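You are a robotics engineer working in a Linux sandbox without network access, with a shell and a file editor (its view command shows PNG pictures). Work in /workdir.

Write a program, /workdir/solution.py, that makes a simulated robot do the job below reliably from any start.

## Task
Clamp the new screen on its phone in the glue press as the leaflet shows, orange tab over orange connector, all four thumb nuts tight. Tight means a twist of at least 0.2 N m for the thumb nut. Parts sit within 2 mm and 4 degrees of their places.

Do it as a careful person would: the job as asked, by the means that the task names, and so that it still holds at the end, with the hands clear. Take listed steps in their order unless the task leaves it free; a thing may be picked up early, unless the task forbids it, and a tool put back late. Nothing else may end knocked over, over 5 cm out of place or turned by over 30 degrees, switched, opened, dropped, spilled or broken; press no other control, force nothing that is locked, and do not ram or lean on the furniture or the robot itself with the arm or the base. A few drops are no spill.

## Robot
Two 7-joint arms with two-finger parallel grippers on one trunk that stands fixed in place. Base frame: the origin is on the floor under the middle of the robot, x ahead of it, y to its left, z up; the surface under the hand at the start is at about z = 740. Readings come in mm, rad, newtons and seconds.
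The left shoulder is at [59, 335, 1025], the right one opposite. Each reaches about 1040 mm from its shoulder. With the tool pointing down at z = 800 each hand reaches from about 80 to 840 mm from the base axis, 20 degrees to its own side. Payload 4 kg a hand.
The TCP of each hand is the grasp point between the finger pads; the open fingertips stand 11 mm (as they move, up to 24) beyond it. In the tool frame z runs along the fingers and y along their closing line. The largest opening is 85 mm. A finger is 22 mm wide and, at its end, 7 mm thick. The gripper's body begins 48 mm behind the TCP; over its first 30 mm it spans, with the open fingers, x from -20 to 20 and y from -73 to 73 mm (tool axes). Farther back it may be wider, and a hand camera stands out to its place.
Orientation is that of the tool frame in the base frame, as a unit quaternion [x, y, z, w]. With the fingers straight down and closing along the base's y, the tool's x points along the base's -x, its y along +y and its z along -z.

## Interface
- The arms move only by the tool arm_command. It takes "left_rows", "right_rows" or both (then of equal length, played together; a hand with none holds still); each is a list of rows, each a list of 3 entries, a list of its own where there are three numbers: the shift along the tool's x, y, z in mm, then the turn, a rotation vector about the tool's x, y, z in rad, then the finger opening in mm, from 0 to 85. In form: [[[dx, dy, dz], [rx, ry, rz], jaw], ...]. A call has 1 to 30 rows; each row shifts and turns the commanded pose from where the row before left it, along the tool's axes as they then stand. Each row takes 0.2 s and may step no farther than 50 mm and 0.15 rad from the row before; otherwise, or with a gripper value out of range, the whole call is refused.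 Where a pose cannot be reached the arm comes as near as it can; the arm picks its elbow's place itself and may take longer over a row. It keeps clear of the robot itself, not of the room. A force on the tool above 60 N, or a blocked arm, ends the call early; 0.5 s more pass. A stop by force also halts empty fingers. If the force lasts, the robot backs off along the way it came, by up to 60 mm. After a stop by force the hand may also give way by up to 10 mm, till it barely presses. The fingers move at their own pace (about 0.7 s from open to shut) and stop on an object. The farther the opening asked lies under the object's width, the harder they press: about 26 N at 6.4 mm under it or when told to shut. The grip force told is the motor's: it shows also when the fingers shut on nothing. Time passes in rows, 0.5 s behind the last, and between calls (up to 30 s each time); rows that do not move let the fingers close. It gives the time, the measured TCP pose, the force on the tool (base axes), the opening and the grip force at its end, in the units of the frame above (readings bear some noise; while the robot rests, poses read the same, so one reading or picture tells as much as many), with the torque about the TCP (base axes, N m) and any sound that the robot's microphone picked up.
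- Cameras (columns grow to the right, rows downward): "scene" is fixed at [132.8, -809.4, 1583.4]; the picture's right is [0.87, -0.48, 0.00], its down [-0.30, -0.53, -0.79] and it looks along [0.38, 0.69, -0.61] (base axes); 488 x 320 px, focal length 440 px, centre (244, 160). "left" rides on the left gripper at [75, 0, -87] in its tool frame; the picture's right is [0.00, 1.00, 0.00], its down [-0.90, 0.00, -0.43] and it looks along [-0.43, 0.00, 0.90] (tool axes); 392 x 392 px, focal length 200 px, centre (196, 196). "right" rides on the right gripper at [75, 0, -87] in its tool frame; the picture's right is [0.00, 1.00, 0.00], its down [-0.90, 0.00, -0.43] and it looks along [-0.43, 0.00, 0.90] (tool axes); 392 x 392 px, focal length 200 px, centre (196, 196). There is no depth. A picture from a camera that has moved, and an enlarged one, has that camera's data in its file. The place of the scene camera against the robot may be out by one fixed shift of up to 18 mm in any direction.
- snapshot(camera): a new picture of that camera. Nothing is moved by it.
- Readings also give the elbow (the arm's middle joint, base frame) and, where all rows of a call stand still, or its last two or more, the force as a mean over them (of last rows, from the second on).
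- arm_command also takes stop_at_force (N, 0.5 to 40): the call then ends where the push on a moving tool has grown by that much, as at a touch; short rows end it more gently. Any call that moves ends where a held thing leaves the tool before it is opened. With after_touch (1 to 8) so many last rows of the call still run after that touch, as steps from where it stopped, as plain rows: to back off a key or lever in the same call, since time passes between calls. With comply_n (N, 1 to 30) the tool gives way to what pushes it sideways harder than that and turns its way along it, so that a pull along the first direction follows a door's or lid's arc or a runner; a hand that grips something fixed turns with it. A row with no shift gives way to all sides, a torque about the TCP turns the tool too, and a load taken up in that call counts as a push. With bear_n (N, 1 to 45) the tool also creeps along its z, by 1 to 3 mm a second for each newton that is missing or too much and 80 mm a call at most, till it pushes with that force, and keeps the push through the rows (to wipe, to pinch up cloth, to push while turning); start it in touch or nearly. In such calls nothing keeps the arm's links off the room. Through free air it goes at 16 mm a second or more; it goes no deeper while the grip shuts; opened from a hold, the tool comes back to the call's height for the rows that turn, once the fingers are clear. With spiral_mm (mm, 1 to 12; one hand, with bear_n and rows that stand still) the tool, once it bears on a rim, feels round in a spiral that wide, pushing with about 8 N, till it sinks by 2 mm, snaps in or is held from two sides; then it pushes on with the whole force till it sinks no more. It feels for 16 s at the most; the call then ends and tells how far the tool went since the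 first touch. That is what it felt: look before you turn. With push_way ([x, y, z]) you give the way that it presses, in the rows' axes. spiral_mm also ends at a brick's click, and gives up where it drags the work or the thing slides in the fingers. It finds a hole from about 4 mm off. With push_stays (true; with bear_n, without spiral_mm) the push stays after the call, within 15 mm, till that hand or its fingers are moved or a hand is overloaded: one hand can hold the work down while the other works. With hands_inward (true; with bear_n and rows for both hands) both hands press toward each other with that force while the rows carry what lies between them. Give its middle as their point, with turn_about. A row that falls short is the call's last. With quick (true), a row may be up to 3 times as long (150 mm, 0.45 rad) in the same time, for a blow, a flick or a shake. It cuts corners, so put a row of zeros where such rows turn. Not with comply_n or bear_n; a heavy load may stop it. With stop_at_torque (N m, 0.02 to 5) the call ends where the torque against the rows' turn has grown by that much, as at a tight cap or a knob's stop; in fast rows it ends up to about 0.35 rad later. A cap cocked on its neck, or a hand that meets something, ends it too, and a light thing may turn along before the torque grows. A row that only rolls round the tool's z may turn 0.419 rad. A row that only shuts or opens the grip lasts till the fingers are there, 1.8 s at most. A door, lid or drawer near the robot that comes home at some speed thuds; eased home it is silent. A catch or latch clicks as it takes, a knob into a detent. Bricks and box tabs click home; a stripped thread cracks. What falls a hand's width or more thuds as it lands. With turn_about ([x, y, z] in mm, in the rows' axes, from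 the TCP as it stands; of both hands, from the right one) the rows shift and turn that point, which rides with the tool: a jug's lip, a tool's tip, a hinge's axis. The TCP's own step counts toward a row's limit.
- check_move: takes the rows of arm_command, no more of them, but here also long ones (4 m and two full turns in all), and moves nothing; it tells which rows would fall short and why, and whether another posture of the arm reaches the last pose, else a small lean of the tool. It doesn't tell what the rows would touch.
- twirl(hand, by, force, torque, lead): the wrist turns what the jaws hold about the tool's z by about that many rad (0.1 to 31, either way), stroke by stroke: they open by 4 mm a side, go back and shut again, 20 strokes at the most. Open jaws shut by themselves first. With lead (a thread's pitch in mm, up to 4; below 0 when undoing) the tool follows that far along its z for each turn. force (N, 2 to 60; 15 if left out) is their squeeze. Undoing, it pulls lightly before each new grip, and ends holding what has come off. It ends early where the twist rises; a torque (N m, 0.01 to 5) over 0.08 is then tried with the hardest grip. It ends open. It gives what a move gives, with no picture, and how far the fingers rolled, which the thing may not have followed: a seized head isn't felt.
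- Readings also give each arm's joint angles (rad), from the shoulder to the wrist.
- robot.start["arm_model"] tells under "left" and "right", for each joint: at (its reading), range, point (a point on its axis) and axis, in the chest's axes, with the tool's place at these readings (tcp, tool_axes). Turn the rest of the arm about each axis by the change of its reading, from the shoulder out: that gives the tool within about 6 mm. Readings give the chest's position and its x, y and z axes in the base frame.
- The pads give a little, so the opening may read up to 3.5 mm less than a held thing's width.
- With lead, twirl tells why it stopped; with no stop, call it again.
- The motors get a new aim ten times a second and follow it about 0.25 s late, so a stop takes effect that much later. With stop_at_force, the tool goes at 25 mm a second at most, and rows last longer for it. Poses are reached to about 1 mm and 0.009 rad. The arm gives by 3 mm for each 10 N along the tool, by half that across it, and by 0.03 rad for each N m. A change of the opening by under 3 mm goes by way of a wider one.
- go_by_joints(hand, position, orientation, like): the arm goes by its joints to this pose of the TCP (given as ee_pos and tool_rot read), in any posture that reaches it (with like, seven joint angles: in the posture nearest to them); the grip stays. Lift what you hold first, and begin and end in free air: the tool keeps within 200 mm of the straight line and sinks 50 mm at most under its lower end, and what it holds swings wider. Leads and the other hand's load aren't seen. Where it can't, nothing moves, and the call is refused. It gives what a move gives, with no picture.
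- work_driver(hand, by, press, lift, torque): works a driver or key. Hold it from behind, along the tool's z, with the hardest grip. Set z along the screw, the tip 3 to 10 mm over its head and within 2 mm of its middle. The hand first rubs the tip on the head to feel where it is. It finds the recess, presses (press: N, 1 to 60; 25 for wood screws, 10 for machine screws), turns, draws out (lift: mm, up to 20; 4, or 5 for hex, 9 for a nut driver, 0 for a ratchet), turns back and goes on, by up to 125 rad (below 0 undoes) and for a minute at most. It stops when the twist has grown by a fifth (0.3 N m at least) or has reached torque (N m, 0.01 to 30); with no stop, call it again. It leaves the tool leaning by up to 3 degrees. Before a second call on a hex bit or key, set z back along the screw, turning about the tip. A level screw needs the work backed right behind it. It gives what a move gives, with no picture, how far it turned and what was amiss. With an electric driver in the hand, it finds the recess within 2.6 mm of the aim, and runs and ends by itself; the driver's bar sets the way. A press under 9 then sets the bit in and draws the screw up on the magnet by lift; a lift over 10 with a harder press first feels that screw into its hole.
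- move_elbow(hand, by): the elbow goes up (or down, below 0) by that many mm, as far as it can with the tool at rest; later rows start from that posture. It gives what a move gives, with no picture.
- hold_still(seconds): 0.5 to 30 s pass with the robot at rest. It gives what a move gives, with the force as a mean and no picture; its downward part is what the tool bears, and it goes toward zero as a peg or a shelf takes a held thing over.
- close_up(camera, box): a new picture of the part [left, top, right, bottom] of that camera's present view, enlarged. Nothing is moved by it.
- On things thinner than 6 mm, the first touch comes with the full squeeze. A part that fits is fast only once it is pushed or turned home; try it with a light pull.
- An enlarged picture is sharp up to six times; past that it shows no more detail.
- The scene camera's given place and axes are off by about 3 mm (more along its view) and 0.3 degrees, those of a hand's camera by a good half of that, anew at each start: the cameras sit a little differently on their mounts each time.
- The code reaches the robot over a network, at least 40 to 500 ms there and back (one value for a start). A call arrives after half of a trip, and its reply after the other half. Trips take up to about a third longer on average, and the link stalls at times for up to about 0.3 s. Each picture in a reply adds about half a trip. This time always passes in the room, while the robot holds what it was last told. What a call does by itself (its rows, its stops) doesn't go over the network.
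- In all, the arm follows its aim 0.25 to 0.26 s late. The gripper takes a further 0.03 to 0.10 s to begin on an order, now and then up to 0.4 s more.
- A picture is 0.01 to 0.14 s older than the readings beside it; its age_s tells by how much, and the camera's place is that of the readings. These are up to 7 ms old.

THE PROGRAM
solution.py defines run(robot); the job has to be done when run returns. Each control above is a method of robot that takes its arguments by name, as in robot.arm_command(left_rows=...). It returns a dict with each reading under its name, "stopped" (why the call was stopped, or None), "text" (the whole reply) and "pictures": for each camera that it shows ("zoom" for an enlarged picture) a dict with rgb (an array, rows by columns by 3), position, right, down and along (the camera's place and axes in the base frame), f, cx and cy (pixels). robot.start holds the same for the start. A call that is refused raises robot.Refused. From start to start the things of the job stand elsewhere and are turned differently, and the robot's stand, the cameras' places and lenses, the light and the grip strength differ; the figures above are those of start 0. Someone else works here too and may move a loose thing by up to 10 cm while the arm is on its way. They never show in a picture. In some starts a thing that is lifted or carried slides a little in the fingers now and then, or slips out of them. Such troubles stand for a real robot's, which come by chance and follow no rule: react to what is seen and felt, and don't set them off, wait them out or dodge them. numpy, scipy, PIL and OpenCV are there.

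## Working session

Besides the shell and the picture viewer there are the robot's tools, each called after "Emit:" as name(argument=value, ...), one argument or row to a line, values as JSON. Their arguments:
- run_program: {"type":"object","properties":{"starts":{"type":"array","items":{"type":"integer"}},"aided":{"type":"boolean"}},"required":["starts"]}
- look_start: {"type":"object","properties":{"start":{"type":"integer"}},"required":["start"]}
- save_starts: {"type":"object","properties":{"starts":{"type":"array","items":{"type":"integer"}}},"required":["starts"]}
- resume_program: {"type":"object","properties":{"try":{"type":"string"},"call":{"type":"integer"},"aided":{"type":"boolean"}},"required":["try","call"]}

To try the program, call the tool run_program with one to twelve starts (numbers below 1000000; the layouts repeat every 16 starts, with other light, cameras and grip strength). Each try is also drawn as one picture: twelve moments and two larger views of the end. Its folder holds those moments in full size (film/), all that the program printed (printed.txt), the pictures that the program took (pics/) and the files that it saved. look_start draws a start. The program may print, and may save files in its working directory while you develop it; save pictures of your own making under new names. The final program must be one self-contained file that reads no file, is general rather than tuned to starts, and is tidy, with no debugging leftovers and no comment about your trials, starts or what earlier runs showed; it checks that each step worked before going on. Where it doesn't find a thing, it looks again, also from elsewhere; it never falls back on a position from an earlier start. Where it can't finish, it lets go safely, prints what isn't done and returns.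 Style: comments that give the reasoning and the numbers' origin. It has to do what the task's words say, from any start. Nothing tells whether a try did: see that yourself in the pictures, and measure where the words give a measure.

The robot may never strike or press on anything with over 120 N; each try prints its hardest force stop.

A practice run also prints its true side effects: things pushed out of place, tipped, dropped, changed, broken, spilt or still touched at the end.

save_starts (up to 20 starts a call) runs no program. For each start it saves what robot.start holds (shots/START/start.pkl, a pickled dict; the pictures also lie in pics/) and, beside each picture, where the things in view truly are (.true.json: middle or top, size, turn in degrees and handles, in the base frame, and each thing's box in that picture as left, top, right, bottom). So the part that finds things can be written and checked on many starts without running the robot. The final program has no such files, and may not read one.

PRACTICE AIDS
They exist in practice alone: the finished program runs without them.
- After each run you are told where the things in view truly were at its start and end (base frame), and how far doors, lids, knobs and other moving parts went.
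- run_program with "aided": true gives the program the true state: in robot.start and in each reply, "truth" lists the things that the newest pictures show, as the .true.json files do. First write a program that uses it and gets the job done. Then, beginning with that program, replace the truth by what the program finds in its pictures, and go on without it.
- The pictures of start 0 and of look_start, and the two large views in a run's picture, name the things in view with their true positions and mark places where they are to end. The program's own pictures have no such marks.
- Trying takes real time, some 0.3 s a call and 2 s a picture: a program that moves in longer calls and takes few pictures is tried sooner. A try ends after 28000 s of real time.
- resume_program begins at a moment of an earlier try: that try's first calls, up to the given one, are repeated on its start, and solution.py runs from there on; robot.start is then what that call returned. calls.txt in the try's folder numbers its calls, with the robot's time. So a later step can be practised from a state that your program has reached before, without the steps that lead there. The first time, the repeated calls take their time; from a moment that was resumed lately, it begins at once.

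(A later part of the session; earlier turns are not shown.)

```bash
cd /workdir; cat dev/p5_job.py | head -560
```

```text
# ------------------------------------------------------------------------------------------------
# The job
# ------------------------------------------------------------------------------------------------

FIRM, LIGHT = 9.0, 3.5  # the opening asked lies this far under a part's width: 26 N and about 10 N
# Torques in N m. The task asks for 0.2; a mean of three readings is good to about 0.03. The fingers
# slip over a nut's corners at 0.35 to 0.55, depending on their strength.
SNUG, ENOUGH, TIGHT = 0.12, 0.25, 0.29
# Where to try next, along and across the press, when a part doesn't go in.
RETRIES = [(0, 0), (0, 0), *np.multiply(QUADRANTS, 0.35), (0.7, 0), (-0.7, 0), (0, 0.7), (0, -0.7)]


def leeway(kind):
    """By how much a part that is down may seem too high; pictures misjudge a height by about 1 mm.
    With one end on its guides, the mould or the phone lies only 2 mm higher, so they get less."""
    return 1.5 if kind in (MOULD, PHONE) else 2.5


def in_place(kind, pose, goal):
    """Stricter than the task's 2 mm and 4 degrees, as pictures err by some tenths of a mm."""
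    off = change_between(goal, pose)
    return (np.hypot(*off[:2]) < 1.7 and abs(off[2]) < leeway(kind)
            and np.linalg.norm(off[3:]) < 0.03)


class Job:
    def __init__(self, robot):
        self.robot = robot
        self.arms = self.left, self.right = Arm(robot, 'left'), Arm(robot, 'right')
        self.bench = Bench()
        self.active = None  # the arm that is out over the bench
        self.carrying = None  # the plan for the part in its fingers
        self.surveys = 0
        self.left.wall = self.left.shoulder[1] + 60  # it is at least beyond the shoulder's bulk
        self.note_wall([View(self.left.lens, self.left.camera, self.left.width)])

    # ---- Getting about -------------------------------------------------------------------------

    def park(self, arm):
        """Up and in, before the arm's own shoulder: clear of the other arm's ground."""
        spot = (390, 370, 1000) if arm is self.left else (350, -480, 1000)
        if apart(arm.pose, pose_of(spot)) > 30:
            roll = np.clip(arm.roll, 1.0, 5.3)
            self.travel(arm, tool_pose(spot, arm.bearing(spot) + roll))

    def use(self, arm):
        if self.active is not arm:
            self.park(self.right if arm is self.left else self.left)
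            self.active = arm

    def travel(self, arm, goal, hang=60.0):
        """Goes to a pose, or straight above it, at a height where all that hangs so far under the
        TCP clears the things on the bench."""
        height = (self.bench.top if self.bench.press else 900) + hang
        if not self.carrying:
            arm.unmirror()
        if arm.pose[2, 3] < height - 3:
            arm.rise(height - arm.pose[2, 3])
        arm.move(raised(goal, max(height - goal[2, 3], 0)))
        if abs(arm.swivel()) > 0.7:  # an elbow that hangs far out would soon be low over the bench
            arm.raise_elbow()

    # ---- Looking the bench over ----------------------------------------------------------------

    def survey(self):
        """Pictures of the whole bench from 390 mm above it. Each new survey is made from other
        places, so that what was hidden or lay in a glare shows."""
        forward, aside = [(0, 0), (45, -60), (-70, 40)][self.surveys % 3]
        self.surveys += 1
        stations = [(self.left, 335), (self.left, 40), (self.right, -255)]
        views = []
        for arm, y in stations[::-1] if self.active is self.right else stations:
            self.use(arm)
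            arm.jaw = 60.0
            self.travel(arm, tool_pose((590 + forward, y + aside, 1040), 1.5 * np.pi))
            # The upper half of the picture is free of fingers and looks nearly straight down.
            views += [arm.close_up((left, 0, left + 220, 220)) for left in (0, 172)]
        self.note_wall(views)
        return views

    def note_wall(self, views):
        self.left.wall = max(self.left.wall, wall_in(views, self.bench.table))

    def press_views(self, arm, margin):
        """Close-ups of the press and a margin round it, from three sides and at three heights."""
        self.use(arm)
        press, views = self.bench.press, []
        stands = [(1.2, 125, -25), (3.1, 110, 0), (5.0, 140, 25)]
        for roll, height, aside in stands[::-1] if arm.roll > np.pi else stands:
            spot = press.pose[:3, 3] + (height + margin / 2) * UP
            tool = arm.within_reach(tool_pose(spot, arm.bearing(spot) + roll))
            self.travel(arm, nudged(tool, (-45, aside, 0, 0, 0, 0)))
            views.append(arm.look(press.corners(margin)))
        return views

    def touch(self, arm, spot, heading):
        """The height of the surface at a spot, felt with shut fingers that start above it."""
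        tool = fingertip_at(arm, spot, heading)
        if arm.feel(raised(tool, 5)):
            arm.rise(4)
        if not arm.touch_down(20):
            raise Trouble('the press is not where it was seen')
        return arm.lowest()

    def touch_press(self, arm):
        """The height of the press's base: a picture alone can't tell it from a shift of the
        camera along its view."""
        spot = self.bench.press.pose[:3, 3]
        heading = arm.bearing(spot) + arm.roll
        arm.jaw = 0.0
        self.travel(arm, fingertip_at(arm, spot, heading))
        return self.touch(arm, spot, heading)

    def calibrate(self):
        """Finds from the rivets of the press its exact place, and how the cameras sit."""
        press = self.bench.press
        views = self.press_views(self.right, 5) + self.press_views(self.left, 5)
        height = self.touch_press(self.left)
        self.bench.table = height - BASE_HEIGHT
        guess = raised(press.pose, height - press.pose[2, 3])
        sightings = []
        for view in views:
            seen_at, _ = fit(PRESS, [view], guess, (3, 3, 3, 0.005, 0.005, 0.02), 5)
            sightings.append(sight(RIVET_EDGES, view, seen_at, 1.0))

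        def misses(changes):
            for arm, change in zip(self.arms, changes[3:].reshape(2, 6)):
                arm.camera.mount = nudged(NOMINAL_MOUNT, change)
            press.pose = guess @ level_pose(changes[0], changes[1], 0, changes[2])
            return np.concatenate([sighting.misses(press.pose) for sighting in sightings])

        # The cameras are said to be off by some 2 mm and 0.2 degrees.
        spread = np.r_[5, 5, 0.03, np.tile([1.5, 1.5, 1.5, 0.004, 0.004, 0.004], 2)]
        left_over = misses(robust_solve(misses, spread, 0.25, np.zeros(15)))
        if (abs(left_over) < 0.5).sum() < 0.4 * len(views) * len(RIVET_EDGES.points):
            raise Trouble('the rivets of the press are not seen well')

    def get_bearings(self):
        views = self.survey()
        self.bench.find_press(views)
        if not self.bench.press:
            raise Trouble('the press is not found')
        self.calibrate()
        self.bench.find_loose(views)

    def look_again(self):
        """Finds all loose parts anew, and looks closely at the press while its stack is open."""
        bench = self.bench
        bench.loose = []
        bench.find_loose(self.survey())
        if not bench.layer(PLATE):
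            views = self.press_views(self.nearest_arm(bench.press.pose), 50)
            pad = bench.layer(PAD)
            if pad:  # nothing holds it yet, so what has fallen on it may have shifted it
                pose, share = fit(PAD, views, pad.pose, PLACED, 3)
                if share < SEEN or not in_place(PAD, pose, self.on_layer(SCREEN, PAD_LEVEL)):
                    bench.placed.remove(pad)
            for kind in (MOULD, PHONE, SCREEN, PAD, PLATE):
                bench.find_on_press(kind, views)

    # ---- Picking up ----------------------------------------------------------------------------

    def make_sure_of(self, arm, part):
        """Finds a part anew from close above, before the hand goes down. Returns the view."""
        view = arm.look(part.corners(15))
        part.pose, share = self.bench.locate(part.kind, [view], part.pose, 8)
        if share < SEEN:
            raise Trouble(f'the {part.kind.name} is no longer where it was')
        if part.kind is NUT:  # the outline, half of all edges, is nearly the same either way up
            pose, share = self.bench.locate(NUT_ON_HEAD, [view], part.pose, 4)
            if share > 0.62:
                part.kind, part.pose = NUT_ON_HEAD, pose
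        return view

    def pick(self, plan, goal):
        """Grips the plan's part after two looks at it. Returns the plan as it was carried out, or
        None if the first look shows that this hand can't bring it to the goal."""
        arm, part, bench = plan.arm, plan.part, self.bench
        self.use(arm)
        arm.jaw = part.kind.grip + FINGER_ROOM
        self.travel(arm, part.pose @ plan.hold)
        views = [self.make_sure_of(arm, part)]
        kind, plan = part.kind, best_plan(bench, [arm], part, goal)
        if plan is None:
            return None
        if np.linalg.norm(change_between(arm.pose, part.pose @ plan.hold)[3:]) > 0.05:
            self.travel(arm, part.pose @ plan.hold)

        if arm.feel(part.pose @ level_pose(z=kind.size[2] + 4) @ plan.hold):
            raise Trouble(f'something is in the way to the {kind.name}')
        views.append(arm.look(part.corners(6)))
        before = part.pose
        part.pose, share = bench.locate(kind, views, before, 2.5)
        if fit(kind, views[-1:], part.pose, (0.3, 0.3, 0.3, 0.003, 0.003, 0.003), 1.5)[1] < SEEN:
            raise Trouble(f'the {kind.name} has been moved')
        grip = part.pose @ plan.hold
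        if kind is SCREEN and tilt_of(part.pose) > 0.05:  # there is room for a deeper, safer grip
            grip = raised(grip, -2)
        if arm.feel(grip, step=3, force=4):
            if arm.pose[2, 3] > grip[2, 3] + 2.5:
                raise Trouble(f'a finger has met something beside the {kind.name}')
            grip = raised(grip, arm.pose[2, 3] - grip[2, 3] + 1)
        arm.settle(grip, [(0, 0, 0)], 0.5 if kind is SCREEN else 0.8)
        if kind is SCREEN:  # fingers that shut at full pace ride up over so thin an edge
            arm.set_jaw(kind.grip + 2)
            arm.set_jaw(kind.grip - LIGHT)
        arm.set_jaw(kind.grip - FIRM)
        self.check_grip(arm, kind)
        plan.hold = inverse(part.pose) @ arm.pose
        self.carrying = plan
        return plan

    @staticmethod
    def check_grip(arm, kind):
        if not arm.grips(kind):
            raise Trouble(f'the {kind.name} is not in the fingers')

    # ---- Putting in place ----------------------------------------------------------------------

    def measure_hold(self, plan):
        """Looks how the part sits in the fingers."""
        arm, kind = plan.arm, plan.part.kind
        self.check_grip(arm, kind)
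        view = arm.look(Part(kind, arm.pose @ inverse(plan.hold)).corners(5))
        guess = view.tool @ inverse(plan.hold)
        # The pads fix it across them; it can slide along them and tip about the closing line.
        spread = ((2, 2, 1.5, 0.02, 0.02, 0.03) if kind.round or kind is PLATE else
                  (3, 0.7, 1.5, 0.005, 0.05, 0.01))
        pose, share = fit(kind, [view], guess, spread, 4)
        if share < SEEN:
            raise Trouble(f'the {kind.name} has slipped in the fingers')
        plan.hold = inverse(pose) @ view.tool

    def height_over_goal(self, plan):
        return (plan.arm.pose @ inverse(plan.hold))[2, 3] - plan.goal[2, 3]

    def line_up(self, plan, height, offset=(0, 0), tolerance=0.5):
        """Brings the held part to a height over its goal."""
        arm, kind = plan.arm, plan.part.kind
        tool = raised(plan.goal @ level_pose(*offset), height) @ plan.hold
        if arm.feel(tool):
            self.check_grip(arm, kind)
        ends = [(0, 0, 0)] if kind.round else [(-50, 0, 0), (50, 0, 0)]
        arm.settle(tool, carry(inverse(plan.hold), ends), tolerance)

    def go_round_studs(self, plan):
        """Carries a layer to an end of the press, from where its way runs between the studs: what
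        falls on a stud may come to stand on edge or be flung over."""
        arm, start = plan.arm, plan.part.pose[:3, 3]
        if self.bench.press.beside(start)[0] < 0:
            return
        clear = STUDS[0][0] + plan.part.kind.size[0] / 2 + 8
        along, across, _ = carry(inverse(plan.goal), start)
        if abs(along) > clear:
            spots = [(np.sign(along) * clear, 0)]
        else:  # round the corner on the arm's own side
            end = clear * arm.side * np.sign(plan.goal[1, 0])
            spots = [(end, across), (end, 0)]
        for spot in spots:
            tool = plan.goal @ level_pose(*spot) @ plan.hold
            if (awkwardness(arm, tool, slack=12) < np.inf
                    and look_up(self.bench.room, carry(tool, HAND_CORNERS)).min() > 0):
                self.travel(arm, tool, hang=plan.hold[2, 3] + 14)

    def bring_over(self, plan, entry):
        """Carries the part to just over the height at which it meets its guides. It is measured
        in the fingers after the way there, and again after the way down."""
        arm, kind = plan.arm, plan.part.kind
        on_studs = kind in (PLATE, BUFFER, NUT) and apart(plan.part.pose, plan.goal) < 2
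        if not on_studs:
            self.travel(arm, plan.goal @ plan.hold, hang=plan.hold[2, 3] + 14)
            if entry or not kind.round:  # one that is set aside may have the dark floor behind it
                self.measure_hold(plan)
            if arm.feel(raised(plan.goal, entry + 3) @ plan.hold):
                self.check_grip(arm, kind)
                raise Trouble(f'the {kind.name} has met something on its way down')
        self.measure_hold(plan)

    def lower(self, plan, entry):
        """Lowers the part until it rests at its goal. Where it catches, as on a guide, it is lifted
        just clear and lined up anew."""
        arm, kind = plan.arm, plan.part.kind
        for offset in RETRIES:
            self.line_up(plan, min(entry + 1.2, self.height_over_goal(plan)), offset)
            if not arm.touch_down(3.7):
                # It is in its guides now, where it may rub a little.
                arm.feel(raised(arm.aim, -self.height_over_goal(plan) - 3), step=1.5, force=6)
            self.check_grip(arm, kind)
            # A buffer has about 0.3 mm of play at the step where its stud's thread begins.
            if kind is BUFFER and entry and not self.is_down(plan):
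                arm.bear_down([np.zeros(6)] * 2, spiral_mm=2)
            if self.is_down(plan):
                return
            arm.feel(raised(arm.aim, 2))
            self.measure_hold(plan)
        raise Trouble(f'the {kind.name} does not go into its place')

    def is_down(self, plan):
        """A part that has slid up between the fingers is as low as it gets when they touch."""
        return (self.height_over_goal(plan) < leeway(plan.part.kind)
                or plan.arm.lowest() < plan.goal[2, 3] + 0.7)

    def let_go(self, plan):
        arm, kind = plan.arm, plan.part.kind
        plan.part.pose = arm.pose @ inverse(plan.hold)
        arm.set_jaw(kind.grip + FINGER_ROOM - 2)
        self.carrying = None
        arm.rise(kind.size[2] + 8)

    def lies_right(self, plan):
        """Looks at a part that has been let go."""
        part, kind = plan.part, plan.part.kind
        view = plan.arm.look(Part(kind, plan.goal).corners(6))
        pose, share = fit(kind, [view], plan.goal, PLACED, 3)
        if share < WELL_SEEN:
            raise Trouble(f'the {kind.name} is not seen in its place')
        part.pose = pose
        return in_place(kind, pose, plan.goal)

    def nearest_arm(self, pose):
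        return min(self.arms, key=lambda arm: apart(pose, pose_of(arm.shoulder)))

    def push(self, part, stroke):
        """Pushes a part with the shut fingertips, as best_pull or best_tip have planned it. The
        bench is then looked over, as a pushed part may go its own way."""
        if stroke is None:
            raise Trouble(f'the {part.kind.name} cannot be gripped where it lies')
        arm, first, way = stroke
        self.use(arm)
        arm.jaw = 0.0
        self.travel(arm, first)
        if not part.kind.upright:  # a fallen one has had its close look; the fingers hide it now
            self.make_sure_of(arm, part)
        if arm.feel(first):
            raise Trouble(f'there is no room behind the {part.kind.name}')
        arm.feel(shifted(first, way), step=3)
        arm.move(shifted(arm.aim, -3 * way / np.linalg.norm(way)))
        self.look_again()

    def tip_over(self, part):
        """Looks closely at what seems to lie on its side, and pushes it over if it does."""
        arm, spot = self.nearest_arm(part.pose), part.pose[:3, 3]
        self.use(arm)
        arm.jaw = 60.0
        # The camera is turned away from the press, so that it sees under the plate's edge.
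        dx, dy, _ = self.bench.press.pose[:3, 3] - spot
        roll = np.clip((np.arctan2(dy, dx) - arm.bearing(spot)) % (2 * np.pi), 1.0, 5.3)
        self.travel(arm, arm.allowed(tool_pose(spot, arm.bearing(spot) + roll)))
        views = [arm.look(part.corners(20))]
        flat, flat_share = self.bench.locate(part.true_kind, views, part.pose, 8)
        part.pose, share = self.bench.locate(part.kind, views, part.pose, 8)
        if share > max(flat_share, SEEN):
            self.push(part, best_tip(self.bench, self.arms, part))
        else:
            part.kind, part.pose = part.true_kind, flat

    def turn_over(self, nut):
        """Takes a nut that lies on its head to a clear place, and rights it there in two grips.
        The elbow swings widely in this, so it is left to the arm that has no wall beside it."""
        arm = self.right
        place = turning_place(self.bench, arm, nut)
        self.set_aside(nut, place)
        if apart(nut.pose, place) > 5:
            return
        turns = level_pose(*nut.pose[:2, 3], self.bench.table, yaw_of(place)) @ QUARTER_TURNS
        self.use(arm)
        arm.jaw = NUT.grip + FINGER_ROOM
        self.travel(arm, turns[0, 0])
        for first, last in turns:
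            arm.move(raised(first, 30))
            if arm.feel(first, step=3, force=4):
                arm.rise(1.3)
            arm.set_jaw(NUT.grip - FIRM)
            arm.rise(30)
            self.check_grip(arm, NUT)
            arm.move(raised(last, 30))
            self.check_grip(arm, NUT)
            if not arm.feel(raised(last, 3)):
                arm.touch_down(6)
            arm.set_jaw(NUT.grip + FINGER_ROOM)
            arm.rise(30)
        nut.kind = NUT  # whether it does stand is seen when it is picked up

    def right_fallen_parts(self):
        for _ in range(8):
            part = next((part for part in self.bench.loose if part.kind.upright), None)
            if part is None:
                return
            (self.turn_over if part.kind is NUT_ON_HEAD else self.tip_over)(part)

    def set_aside(self, part, spot=None):
        """Moves a part towards a clear place from which either hand can take it."""
        spot = self.bench.free_spot(part.kind) if spot is None else spot
        plan = best_plan(self.bench, self.arms, part, spot)
        if plan is None:
            flat = not part.kind.round and part.kind is not PLATE
            arm = self.nearest_arm(part.pose)
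            return self.push(part, best_pull(self.bench, arm, part) if flat else None)
        plan = self.pick(plan, spot)
        if plan:
            self.bring_over(plan, 0)
            self.lower(plan, 0)
            self.let_go(plan)
            self.lies_right(plan)  # here the look only serves to know its new place

    def take(self, kind, goal):
        """Grips the loose part of this kind that is easiest to bring to the goal."""
        for _ in range(6):
            if kind.round:
                self.right_fallen_parts()
            parts = self.bench.loose_parts(kind)
            in_the_way = [part for part in parts if apart(part.pose, goal) < 20]
            parts = in_the_way or parts
            plans = [best_plan(self.bench, self.arms, part, goal) for part in parts]
            if not any(plans):
                self.set_aside(parts[0])
            elif self.pick(min(filter(None, plans), key=lambda plan: plan.cost), goal):
                return self.carrying
        raise Trouble(f'the {kind.name} cannot be brought to its place')

    def put(self, kind, goal, entry):
        """Puts a part at a goal, where it meets its guides at the height entry above it."""
        for _ in range(3):
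            plan = self.take(kind, goal)
            if kind in (MOULD, PHONE, PAD):
                self.go_round_studs(plan)
            self.bring_over(plan, entry)
            self.lower(plan, entry)
            self.let_go(plan)
            if self.lies_right(plan):
                return self.bench.place(plan.part)
        raise Trouble(f'the {kind.name} does not lie right')

    def put_screen(self):
        """The screen has half a millimetre to spare on each side. If it stays on the phone's rim,
        too little of its edge stands out to grip it again, so it is coaxed in."""
        goal = self.on_layer(PHONE, SCREEN_LEVEL)
        screen = self.bench.loose_parts(SCREEN)[0]
        on_phone = self.bench.layer(PHONE).beside(screen.pose[:3, 3])[0] < 0
        if not on_phone or tilt_of(screen.pose) > 0.15 or screen.pose[:3, 0] @ goal[:3, 0] < 0.9:
            screen, goal = self.lay_screen(goal)
        arm = self.nearest_arm(goal)
        self.use(arm)
        for depth in (0.2, 0.5, 0.8, 1.1, 1.1, 1.1):
            self.look_at_screen(arm, screen, goal)
            if screen.astray(goal) < 4 and self.seated(arm, goal):
                screen.pose = goal
                return self.bench.place(screen)
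            self.coax_screen(arm, screen, goal, depth)
        raise Trouble('the screen does not drop into the phone')

    def lay_screen(self, goal):
        """Lets the screen go over the phone: the fingertips stop on the rim, so it drops the last
        2 mm. Returns it, and the goal as set right by a new look at the phone."""
        plan = self.take(SCREEN, goal)
        self.go_round_studs(plan)
        self.look_at_phone(plan)
        plan.goal = self.on_layer(PHONE, SCREEN_LEVEL)
        self.bring_over(plan, 14)  # there its edges are still seen apart from the phone's
        plan.arm.feel(raised(plan.goal, 4) @ plan.hold)
        plan.arm.touch_down(8)
        self.check_grip(plan.arm, SCREEN)
        self.line_up(plan, self.height_over_goal(plan) + 0.4, tolerance=0.22)
        self.let_go(plan)
        return plan.part, plan.goal

    def look_at_phone(self, plan):
        """The phone has some play in the mould, and may have shifted since it was last seen."""
        arm, phone = plan.arm, self.bench.layer(PHONE)
        beside = level_pose(-70 * np.sign(plan.hold[0, 0])) @ plan.hold
        self.travel(arm, plan.goal @ beside, hang=plan.hold[2, 3] + 14)
        view = arm.look(phone.corners())
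        view.hide(Part(SCREEN, view.tool @ inverse(plan.hold)).corners(3))
        pose, share = fit(PHONE, [view], phone.pose, AT_REST, 3)
        # This look is from farther off than the first, so it counts only if it differs clearly.
        if share > SEEN and phone.astray(pose) > 0.4:
            phone.pose = pose

    def look_at_screen(self, arm, screen, goal):
        arm.jaw = SCREEN.grip + FINGER_ROOM - 2
        above = arm.within_reach(tool_pose(goal[:3, 3] + 36 * UP, yaw_of(goal) + np.pi))
        if apart(arm.pose, above) > 30:
            self.travel(arm, above)
        arm.move(above)
        view = arm.look(Part(SCREEN, goal).corners(screen.astray(goal) + 6))
        level = level_pose(*screen.pose[:2, 3], goal[2, 3] + 0.5, yaw_of(screen.pose))
        screen.pose, _ = fit(SCREEN, [view], level, (5, 5, 0.1, 1e-3, 1e-3, 0.06), 8)
        if fit(TAB, [view], screen.pose, (1, 1, 0.1, 1e-3, 1e-3, 0.01), 3)[1] < SEEN:
            raise Trouble('the screen is not seen on the phone')

    def seated(self, arm, goal):
        """Feels at all four corners whether an edge of the screen rides on the phone's rim, which
        is 1.3 mm high. A picture can't tell that."""
        top = raised(goal, SCREEN.size[2])
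        arm.set_jaw(0)
        for a, b in QUADRANTS:
            height = self.touch(arm, carry(top, (36 * a, 12 * b, 0)), yaw_of(goal) + np.pi)
            arm.rise(5)
            if height < top[2, 3] - SCREEN.size[2] / 2:  # the connector has passed for the tab
                raise Trouble('the screen is not in the phone')
            if height > top[2, 3] + 0.7:
                return False
        return True

    def coax_screen(self, arm, screen, goal, depth):
        """Pushes the screen's sides in turn to so far inside their places. The shut fingertips
        are held just higher than a seated screen, so they meet only an edge on the rim."""
        arm.set_jaw(0)
        touching = np.add(np.divide(SCREEN.size[:2], 2), (FINGER_HALF_WIDTH, FINGER_THICKNESS))
        astray = screen.astray(goal)
        along, across, _ = carry(inverse(goal), screen.pose[:3, 3])
        if abs(along) > 8:  # first it is slid lengthwise over the phone
            pushes, depth = [((0, across), (np.sign(along), 0))], -3
            screen.pose = shifted(screen.pose, (3 * np.sign(along) - along) * goal[:3, 0])
        else:  # the long sides are pushed near their middles, as studs stand beside their ends
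            pushes = [((x, 0), (0, y)) for y in (1, -1) for x in (20, -20)]
            pushes += [((0, 0), (x, 0)) for x in (1, -1)]
            screen.pose = goal
        for start, outward in pushes:
            spots = [(*(start + outward * (touching + gap)), SCREEN.size[2] + 0.1)
                     for gap in (astray + 2.5, -depth)]
            outside, inside = [fingertip_at(arm, spot, yaw_of(goal) + np.pi)
                               for spot in carry(goal, spots)]
            if not arm.feel(raised(outside, 7)) and not arm.feel(outside, step=2, force=3):
                arm.settle(outside, [(0, 0, 0)], 0.3)
                arm.feel(inside, step=1.5, force=3)
            arm.rise(7)

    def put_pad(self):
        self.put(PAD, self.on_layer(SCREEN, PAD_LEVEL), 0)

    def put_plate(self):
        """A plate that has fallen on the press is taken off first, to see to the pad under it."""
        plate = self.bench.loose_parts(PLATE)[0]
        if plate.pose[2, 3] > self.bench.press.pose[2, 3]:
            self.set_aside(plate)
            self.look_again()
        if not self.bench.layer(PAD):
            self.put_pad()
        self.put(PLATE, self.bench.on_press(PLATE_LEVEL), STUD_HEIGHT - PLATE_LEVEL)

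    def clear_round_press(self, plate):
        """Sets aside the small parts that would be hard to get at once the plate is on."""
        self.right_fallen_parts()
        for part in [part for part in self.bench.loose if part.kind.round]:
            if plate.beside(part.pose[:3, 3])[0] < 45:
                spot = self.bench.free_spot(part.kind)
                now, later = [best_plan(self.bench, self.arms, part, spot, obstacles=more)
                              for more in ([], [plate])]
                if now and (later is None or later.cost > now.cost + 1):
                    self.set_aside(part)

    # ---- The nuts ------------------------------------------------------------------------------

    def start_nut(self, stud):
        """Sets a nut on a stud and turns it until it has taken the thread. Returns the nut."""
        goal = self.bench.on_press(STUD_HEIGHT, stud)
        plan = self.take(NUT, goal)
        arm = plan.arm
        self.bring_over(plan, 2)
```

```bash
cd /workdir; sed -n 560,760p dev/p5_job.py; cat dev/hooks.py
```

```text
        self.bring_over(plan, 2)
        for offset in RETRIES:
            # The stud's tip centres the nut, so it is lined up while it is still clear of that.
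            self.line_up(plan, 3.5, offset)
            arm.touch_down(self.height_over_goal(plan) + 3)
            self.check_grip(arm, NUT)
            turn = arm.turning(goal, min(arm.free_turn(goal), 2.5), 0.1)
            arm.bear_down([np.zeros(6)] * 2 + turn)
            if self.holds_fast(arm):
                break
            arm.rise(5 - self.height_over_goal(plan))
            self.measure_hold(plan)
        else:
            raise Trouble('a thumb nut does not take the thread')
        arm.set_jaw(NUT.grip + FINGER_ROOM)
        self.carrying = None
        plan.part.pose = raised(goal, min(self.height_over_goal(plan), 0))
        self.bench.place(plan.part)
        return plan.part

    def holds_fast(self, arm):
        """A nut that is on the thread stays down under a light pull."""
        height = arm.pose[2, 3]
        arm.feel(raised(arm.aim, 12), step=1, force=7 + max(arm.force[2], 0))
        self.check_grip(arm, NUT)
        return arm.pose[2, 3] < height + 2.5

    def turning_grip(self, nut):
        """The arm, lean and range of rolls that give the longest strokes about a nut's axis."""
        choices = []
        for arm, lean in product(self.arms, (0, WORKING_LEAN)):
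            height = tip_reach(NUT.grip) * np.cos(lean) + FINGER_HALF_WIDTH * np.sin(lean)
            hold = tool_pose((0, 0, height), 0, (0, lean, 0))
            rolls = [roll for roll in np.linspace(LEAST_ROLL + 0.01, MOST_ROLL - 0.01, 53)
                     if awkwardness(arm, rolled(arm, nut.pose, hold, roll) @ hold) < 1]
            if rolls:
                merit = np.ptp(rolls) + 0.05 * (arm is self.active) - 0.1 * lean
                choices.append((merit, arm, hold, max(rolls), np.ptp(rolls)))
        if not choices:
            raise Trouble('a stud is out of reach')
        return max(choices, key=lambda choice: choice[0])[1:]

    def work_nut(self, nut, stroke, longest, total):
        """Turns a nut in strokes of at most the longest angle, until stroke(arm, sweep) says that
        it is done or the total angle is used up. Tells which."""
        arm, hold, first, sweep = self.turning_grip(nut)
        if sweep > longest:
            first, sweep = first - (sweep - longest) / 2, longest
        self.use(arm)
        arm.jaw = NUT.grip + FINGER_ROOM
        self.travel(arm, rolled(arm, nut.pose, hold, first) @ hold)
        if arm.feel(rolled(arm, nut.pose, hold, first) @ hold):
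            raise Trouble('the fingers do not get round a thumb nut')
        lowest = self.bench.on_press(NUT_LEVEL)[2, 3]
        for _ in range(int(total / sweep) + 1):
            if first - arm.roll > 0.1:
                arm.play(arm.turning(nut.pose, arm.roll - first, ROW_ROLL))
            arm.settle(rolled(arm, nut.pose, hold, first) @ hold, [(0, 0, 0)], 0.5)
            done = stroke(arm, sweep)
            sunk = PITCH * (first - arm.roll) / (2 * np.pi)
            nut.pose = raised(nut.pose, max(-sunk, lowest - nut.pose[2, 3]))
            arm.set_jaw(NUT.grip + FINGER_ROOM)
            if done:
                return True
        return False

    def grip_nut(self, arm, nut, opening):
        arm.set_jaw(opening)
        if not arm.grips(NUT):
            self.bench.placed.remove(nut)
            raise Trouble('a thumb nut is no longer on its stud')

    def run_down(self, nut):
        """Spins a nut down until it is snug, and looks whether it has got to its buffer."""
        def stroke(arm, sweep):
            self.grip_nut(arm, nut, NUT.grip - 6)
            return arm.play(arm.turning(nut.pose, sweep, ROW_ROLL), stop_at_torque=SNUG)

        seat = raised(nut.pose, self.bench.on_press(NUT_LEVEL)[2, 3] - nut.pose[2, 3])
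        for _ in range(4):
            # The thread above a buffer is some 7 turns long.
            if not self.work_nut(nut, stroke, 2 * np.pi, total=9 * 2 * np.pi):
                raise Trouble('a thumb nut turns without getting snug')
            self.active.rise(NUT.size[2] + 6)
            view = self.active.look(nut.corners(8))
            pose, share = fit(NUT, [view], nut.pose, (0.3, 0.3, 4, 1e-3, 1e-3, 0), 3)
            if share > SEEN and pose[2, 3] < seat[2, 3] + 2.5:
                nut.pose = seat
                return
        raise Trouble('a thumb nut does not get down to its buffer')

    def tighten(self, nut):
        """Turns a snug nut on in small steps, reading the torque at rest after each. It grows by
        about 0.04 N m a step."""
        def stroke(arm, sweep):
            self.grip_nut(arm, nut, 0)  # the hardest grip
            readings = []
            for row in arm.turning(nut.pose, sweep, 0.07):
                arm.play([row])
                readings.append(arm.torque[2])
                if len(readings) >= 3:
                    twists.append(np.mean(readings[-3:]))
                    if twists[-1] >= TIGHT and min(readings[-2:]) > ENOUGH:
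                        return True
            return False

        twists = [0.0]
        # Weak fingers may slip short of TIGHT; then ENOUGH has to have been read again and again.
        if not self.work_nut(nut, stroke, 1.5, total=4) and sorted(twists)[-6] < ENOUGH:
            self.run_down(nut)
            raise Trouble('a thumb nut is not tight')

    # ---- The whole -----------------------------------------------------------------------------

    def on_layer(self, kind, level):
        """The place for a layer, aimed at the one below it as that was seen to lie."""
        below, press = self.bench.layer(kind).pose, self.bench.press.pose
        turn = np.pi * (below[:2, 0] @ press[:2, 0] < 0)  # the mould may lie either way round
        return level_pose(*below[:2, 3], press[2, 3] + level, yaw_of(below) + turn)

    def steps(self):
        """The leaflet's steps, as (what is done, how)."""
        on_press = self.bench.on_press
        yield 'look the bench over', self.get_bearings
        yield 'put the mould into the press', lambda: self.put(MOULD, on_press(0), GUIDE_HEIGHT)
        yield 'put the phone into the mould', lambda: self.put(
            PHONE, self.on_layer(MOULD, PHONE_LEVEL), MOULD.size[2] - MOULD_FLOOR)
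        yield 'lay the screen on the phone', self.put_screen
        yield 'lay the pad on the screen', self.put_pad
        yield 'make room round the press', lambda: self.clear_round_press(
            Part(PLATE, on_press(PLATE_LEVEL)))
        yield 'put the plate on the studs', self.put_plate
        # The studs farthest from the right arm come first, while there is a choice of parts.
        studs = sorted(STUDS, key=lambda stud: (-stud[1], stud[0]))
        for stud in studs:
            yield 'put the buffers on the studs', lambda stud=stud: self.put(
                BUFFER, on_press(BUFFER_LEVEL, stud), STUD_HEIGHT - BUFFER_LEVEL)
        for stud in studs:
            yield 'set the nuts on the studs', lambda stud=stud: self.nut_on(stud)
        # Crosswise and in rounds, so that the plate presses evenly. The last round makes sure
        # that no nut has been eased by the tightening of the others.
        for name, action in (('run the nuts down', self.run_down),
                             ('tighten the nuts', self.tighten), ('check the nuts', self.tighten)):
            for stud in STUDS:
                yield name, lambda action=action, stud=stud: action(self.nut_on(stud))

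    def nut_on(self, stud):
        """The nut on a stud; if there is none, one is set on first."""
        for part in self.bench.placed:
            if part.kind is NUT and apart(part.pose, self.bench.on_press(0, stud)) < 5:
                return part
        return self.start_nut(stud)

    def free_hand(self):
        """Sets down on the bench what the hand still holds, and opens it."""
        arm, plan, self.carrying = self.active, self.carrying, None
        if plan and arm.width > arm.jaw + 3:
            spot = self.bench.free_spot(plan.part.kind)
            tool = rolled(arm, spot, plan.hold, np.pi) @ plan.hold
            self.travel(arm, tool)
            arm.feel(raised(tool, -5), step=3, force=4)
        if arm:
            arm.set_jaw(arm.width + FINGER_ROOM - 2)

    def attempt(self, name, step):
        """Does a step, looking the bench over anew after each mishap. Tells whether it is done.
        A ValueError is such a mishap too: a fit or a plan has had nothing to go on."""
        for failures in range(10):
            try:
                if failures:
                    self.free_hand()
                    if self.bench.room is not None and (self.bench.loose or self.bench.missing()):
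                        self.look_again()
                step()
                return True
            except (Trouble, ValueError, self.robot.Refused) as trouble:
                print(f'{name}: {trouble}')
        return False

    def withdraw(self):
        self.free_hand()
        for arm in self.arms:
            self.park(arm)


def run(robot):
    job = Job(robot)
    steps = list(job.steps())
    while steps and job.attempt(*steps[0]):
        steps.pop(0)
    try:
        job.withdraw()
    except (Trouble, ValueError, robot.Refused) as trouble:
        print(f'The hands may not be clear: {trouble}')
    if steps:
        print('Not done: ' + '; '.join(dict.fromkeys(name for name, _ in steps)))
    else:
        print('The screen is clamped on its phone, with all four thumb nuts tight.')

# ================= development hooks (never in the final file) =================
import pickle, time as _time, traceback, os, base64
np.set_printoptions(precision=2, suppress=True, linewidth=200)
DEV = dict(calls=0, t=0.0, step='', log=[], t0=_time.time())
import builtins
_LOG = open('log.txt', 'w')
def lg(*a): builtins.print(*a, file=_LOG, flush=True)
def print(*a):
    lg(*a); builtins.print(f"[{DEV['calls']}]", str(a[0])[:95] if len(a) == 1 and not str(a[0]).startswith('Trace') else ' '.join(map(str, a)))
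def _sh(p): return f'{p[:3,3]} yaw {np.degrees(yaw_of(p)):.2f} tilt {np.degrees(p[:2,2])}'
class _Robot:
    def __init__(s, r): s.r = r; s.start = r.start; s.Refused = r.Refused
    def __getattr__(s, n):
        f = getattr(s.r, n)
        def g(**k):
            DEV['calls'] += 1
            rep = f(**k)
            if 'time_s' in rep: DEV['t'] = rep['time_s']
            if n not in ('close_up', 'snapshot'):
                h = k.get('hand') or ('left' if 'left_rows' in k else 'right')
                o = {a: b for a, b in k.items() if not a.endswith('rows')}
                rows = k.get(h + '_rows', [])
                st = rep['stopped']
                if VERBOSE or (st and 'as much as was asked' not in st) or n != 'arm_command':
                    lg(f"    #{DEV['calls']} t{DEV['t']:.1f} {n[:6]} {h[0]} n{len(rows)} {o} p{np.array(rep[h+'_ee_pos'])} w{rep[h+'_grip_width']} g{rep[h+'_grip_force']} F{np.array(rep[h+'_contact_force'])} T{np.array(rep[h+'_wrist_torque'])} el{np.round(rep[h+'_elbow'])} q7 {rep[h+'_joint angles'][6]}", (st or '')[:110], {a: b for a, b in rep.items() if not a.startswith(('left', 'right', 'chest', 'time_s', 'text', 'stopped', 'pictures', 'truth'))} or '')
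            return rep
        return g
_follow = Arm.follow_aim
def follow_aim(self, changes, cut):
    a = self.aim
    for c in changes: a = nudged(a, c)
    if VERBOSE > 1: lg('        err', self.pose[:3, 3] - a[:3, 3], change_between(a, self.pose)[3:] * 1e3)
    _follow(self, changes, cut)
Arm.follow_aim = follow_aim
_close_up = Arm.close_up
def close_up(self, box):
    v = _close_up(self, box); v.n = DEV['calls']; v.hand = self.name
    return v
Arm.close_up = close_up
_fit = fit
def fit(kind, views, guess, spread, reach=7.0):
    pose, share = _fit(kind, views, guess, spread, reach)
    if VERBOSE or share < 0.7: lg(f"   fit {kind.name} v{[v.n for v in views]} {_sh(pose)} share {share:.2f} moved {change_between(guess,pose)[:3]}")
    DEV['log'].append(dict(step=DEV['step'], kind=kind.name, views=[v.n for v in views], guess=guess, spread=spread, reach=reach, pose=pose, share=share))
    for v in views:
        if not getattr(v, 'saved', False):
            v.saved = True
            DEV.setdefault('views', {})[v.n] = dict(rgb=np.round(v.rgb * v.camera.level).astype(np.uint8), level=v.camera.level, focus=v.focus, centre=v.centre, stated=v.stated_tool, hidden=np.packbits(v.hidden), opening=v.opening, hand=v.hand)
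    return pose, share
_best_plan = best_plan
def best_plan(bench, arms, part, goal, start=None, obstacles=()):
    p = _best_plan(bench, arms, part, goal, start, obstacles)
    if (VERBOSE or p is None) and start is None: lg('   plan', part.kind.name, part.pose[:2,3], p and f'{p.arm.name} cost {p.cost:.2f} lean {np.degrees(np.linalg.norm(lean_of(p.hold))):.0f} hold {p.hold[:3,3]} rolls {p.arm.roll_at(part.pose@p.hold):.2f} {p.arm.roll_at(p.goal@p.hold):.2f}')
    return p
_touch = Job.touch
def touch(self, arm, spot, heading):
    h = _touch(self, arm, spot, heading); lg('   touched', round(h - spot[2], 2)); return h
Job.touch = touch
_KINDS = {k.name: k for k in (PRESS, BOARD, NUT_ON_HEAD, *ON_SIDE.values(), *NEEDED)}
def _state(job):
    b = job.bench; pk = lambda p: p and (p.kind.name, p.pose)
    d = {k: v for k, v in vars(job).items() if k not in ('robot', 'arms', 'left', 'right', 'bench', 'active', 'carrying')}
    return dict(job=d, table=b.table, press=pk(b.press), board=pk(b.board), loose=[pk(p) for p in b.loose], placed=[pk(p) for p in b.placed],
                room=None if b.room is None else np.clip(b.room, -100, 100)[::2, ::2].astype(np.int8), bare=None if b.bare is None else np.clip(b.bare, -100, 120)[::2, ::2].astype(np.int8),
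                active=job.active and job.active.name, arms=[dict(jaw=a.jaw, cam=dict(vars(a.camera)), lens={k: (v[:, :1, :1] if k == 'rgb' else v) for k, v in a.lens.items()}) for a in job.arms], calls=DEV['calls'])
def _restore(job, s):
    b = job.bench; up = lambda p: p and Part(_KINDS[p[0]], p[1])
    vars(job).update(s['job']); b.table = s['table']; b.press = up(s['press']); b.board = up(s['board']); b.loose = [up(p) for p in s['loose']]; b.placed = [up(p) for p in s['placed']]
    big = lambda m: None if m is None else np.kron(m, np.ones((2, 2)))
    b.room, b.bare = big(s['room']), big(s['bare'])
    job.active = s['active'] and getattr(job, s['active'])
    for a, d in zip(job.arms, s['arms']): a.jaw = d['jaw']; vars(a.camera).update(d['cam'])
    DEV['calls'] = s['calls']
_steps = Job.steps
STATES = {}
def _dump(job):
    pickle.dump(dict(log=DEV['log'], views=DEV.get('views', {}), states=STATES, cams={a.name: dict(vars(a.camera)) for a in job.arms}), open('log.pkl', 'wb'))
def steps(self):
    DEV['job'] = self
    if RESUME: _restore(self, RESUME[1])
    for i, (name, step) in enumerate(_steps(self)):
        if RESUME and i < RESUME[0]: continue
        if i > UNTIL: return
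        def wrapped_step(i=i, name=name, step=step):
            DEV['step'] = f'{i} {name}'; STATES.setdefault(i, _state(self))
            lg(f"== {i} {name} call {DEV['calls']} t {DEV['t']:.0f} real {_time.time()-DEV['t0']:.0f} cpu {_time.process_time():.0f}")
            try:
                r = step()
            except Trouble as e:
                lg('  TROUBLE', e, 'call', DEV['calls']); raise
            STATES[i + 1] = _state(self)
            if i == 0:
                lg('  table', round(self.bench.table, 2), 'mounts', [change_between(NOMINAL_MOUNT, a.camera.mount) * [1, 1, 1, 1e3, 1e3, 1e3] for a in self.arms], 'wall', self.left.wall)
                for p in self.bench.parts: lg('  ', p.kind.name, _sh(p.pose))
            elif self.bench.placed and i < 15: lg('   ->', self.bench.placed[-1].kind.name, change_between(self.bench.press.pose, self.bench.placed[-1].pose)[:3], _sh(self.bench.placed[-1].pose))
            return r
        yield name, wrapped_step
Job.steps = steps
_run = run
def run(robot):
    if RESUME and 'left' not in robot.start.get('pictures', {}):
        robot.start['pictures'] = {n: dict(d['lens'], rgb=np.zeros((392, 392, 3))) for n, d in zip(('left', 'right'), RESUME[1]['arms'])}
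    try:
        _run(_Robot(robot))
    except Exception:
        print(traceback.format_exc()[-(1500 if 'given up' not in traceback.format_exc() else 22):])
    finally:
        print(f"END call {DEV['calls']} t {DEV['t']:.0f} real {_time.time()-DEV['t0']:.0f}")
        if 'job' in DEV: _dump(DEV['job'])
```

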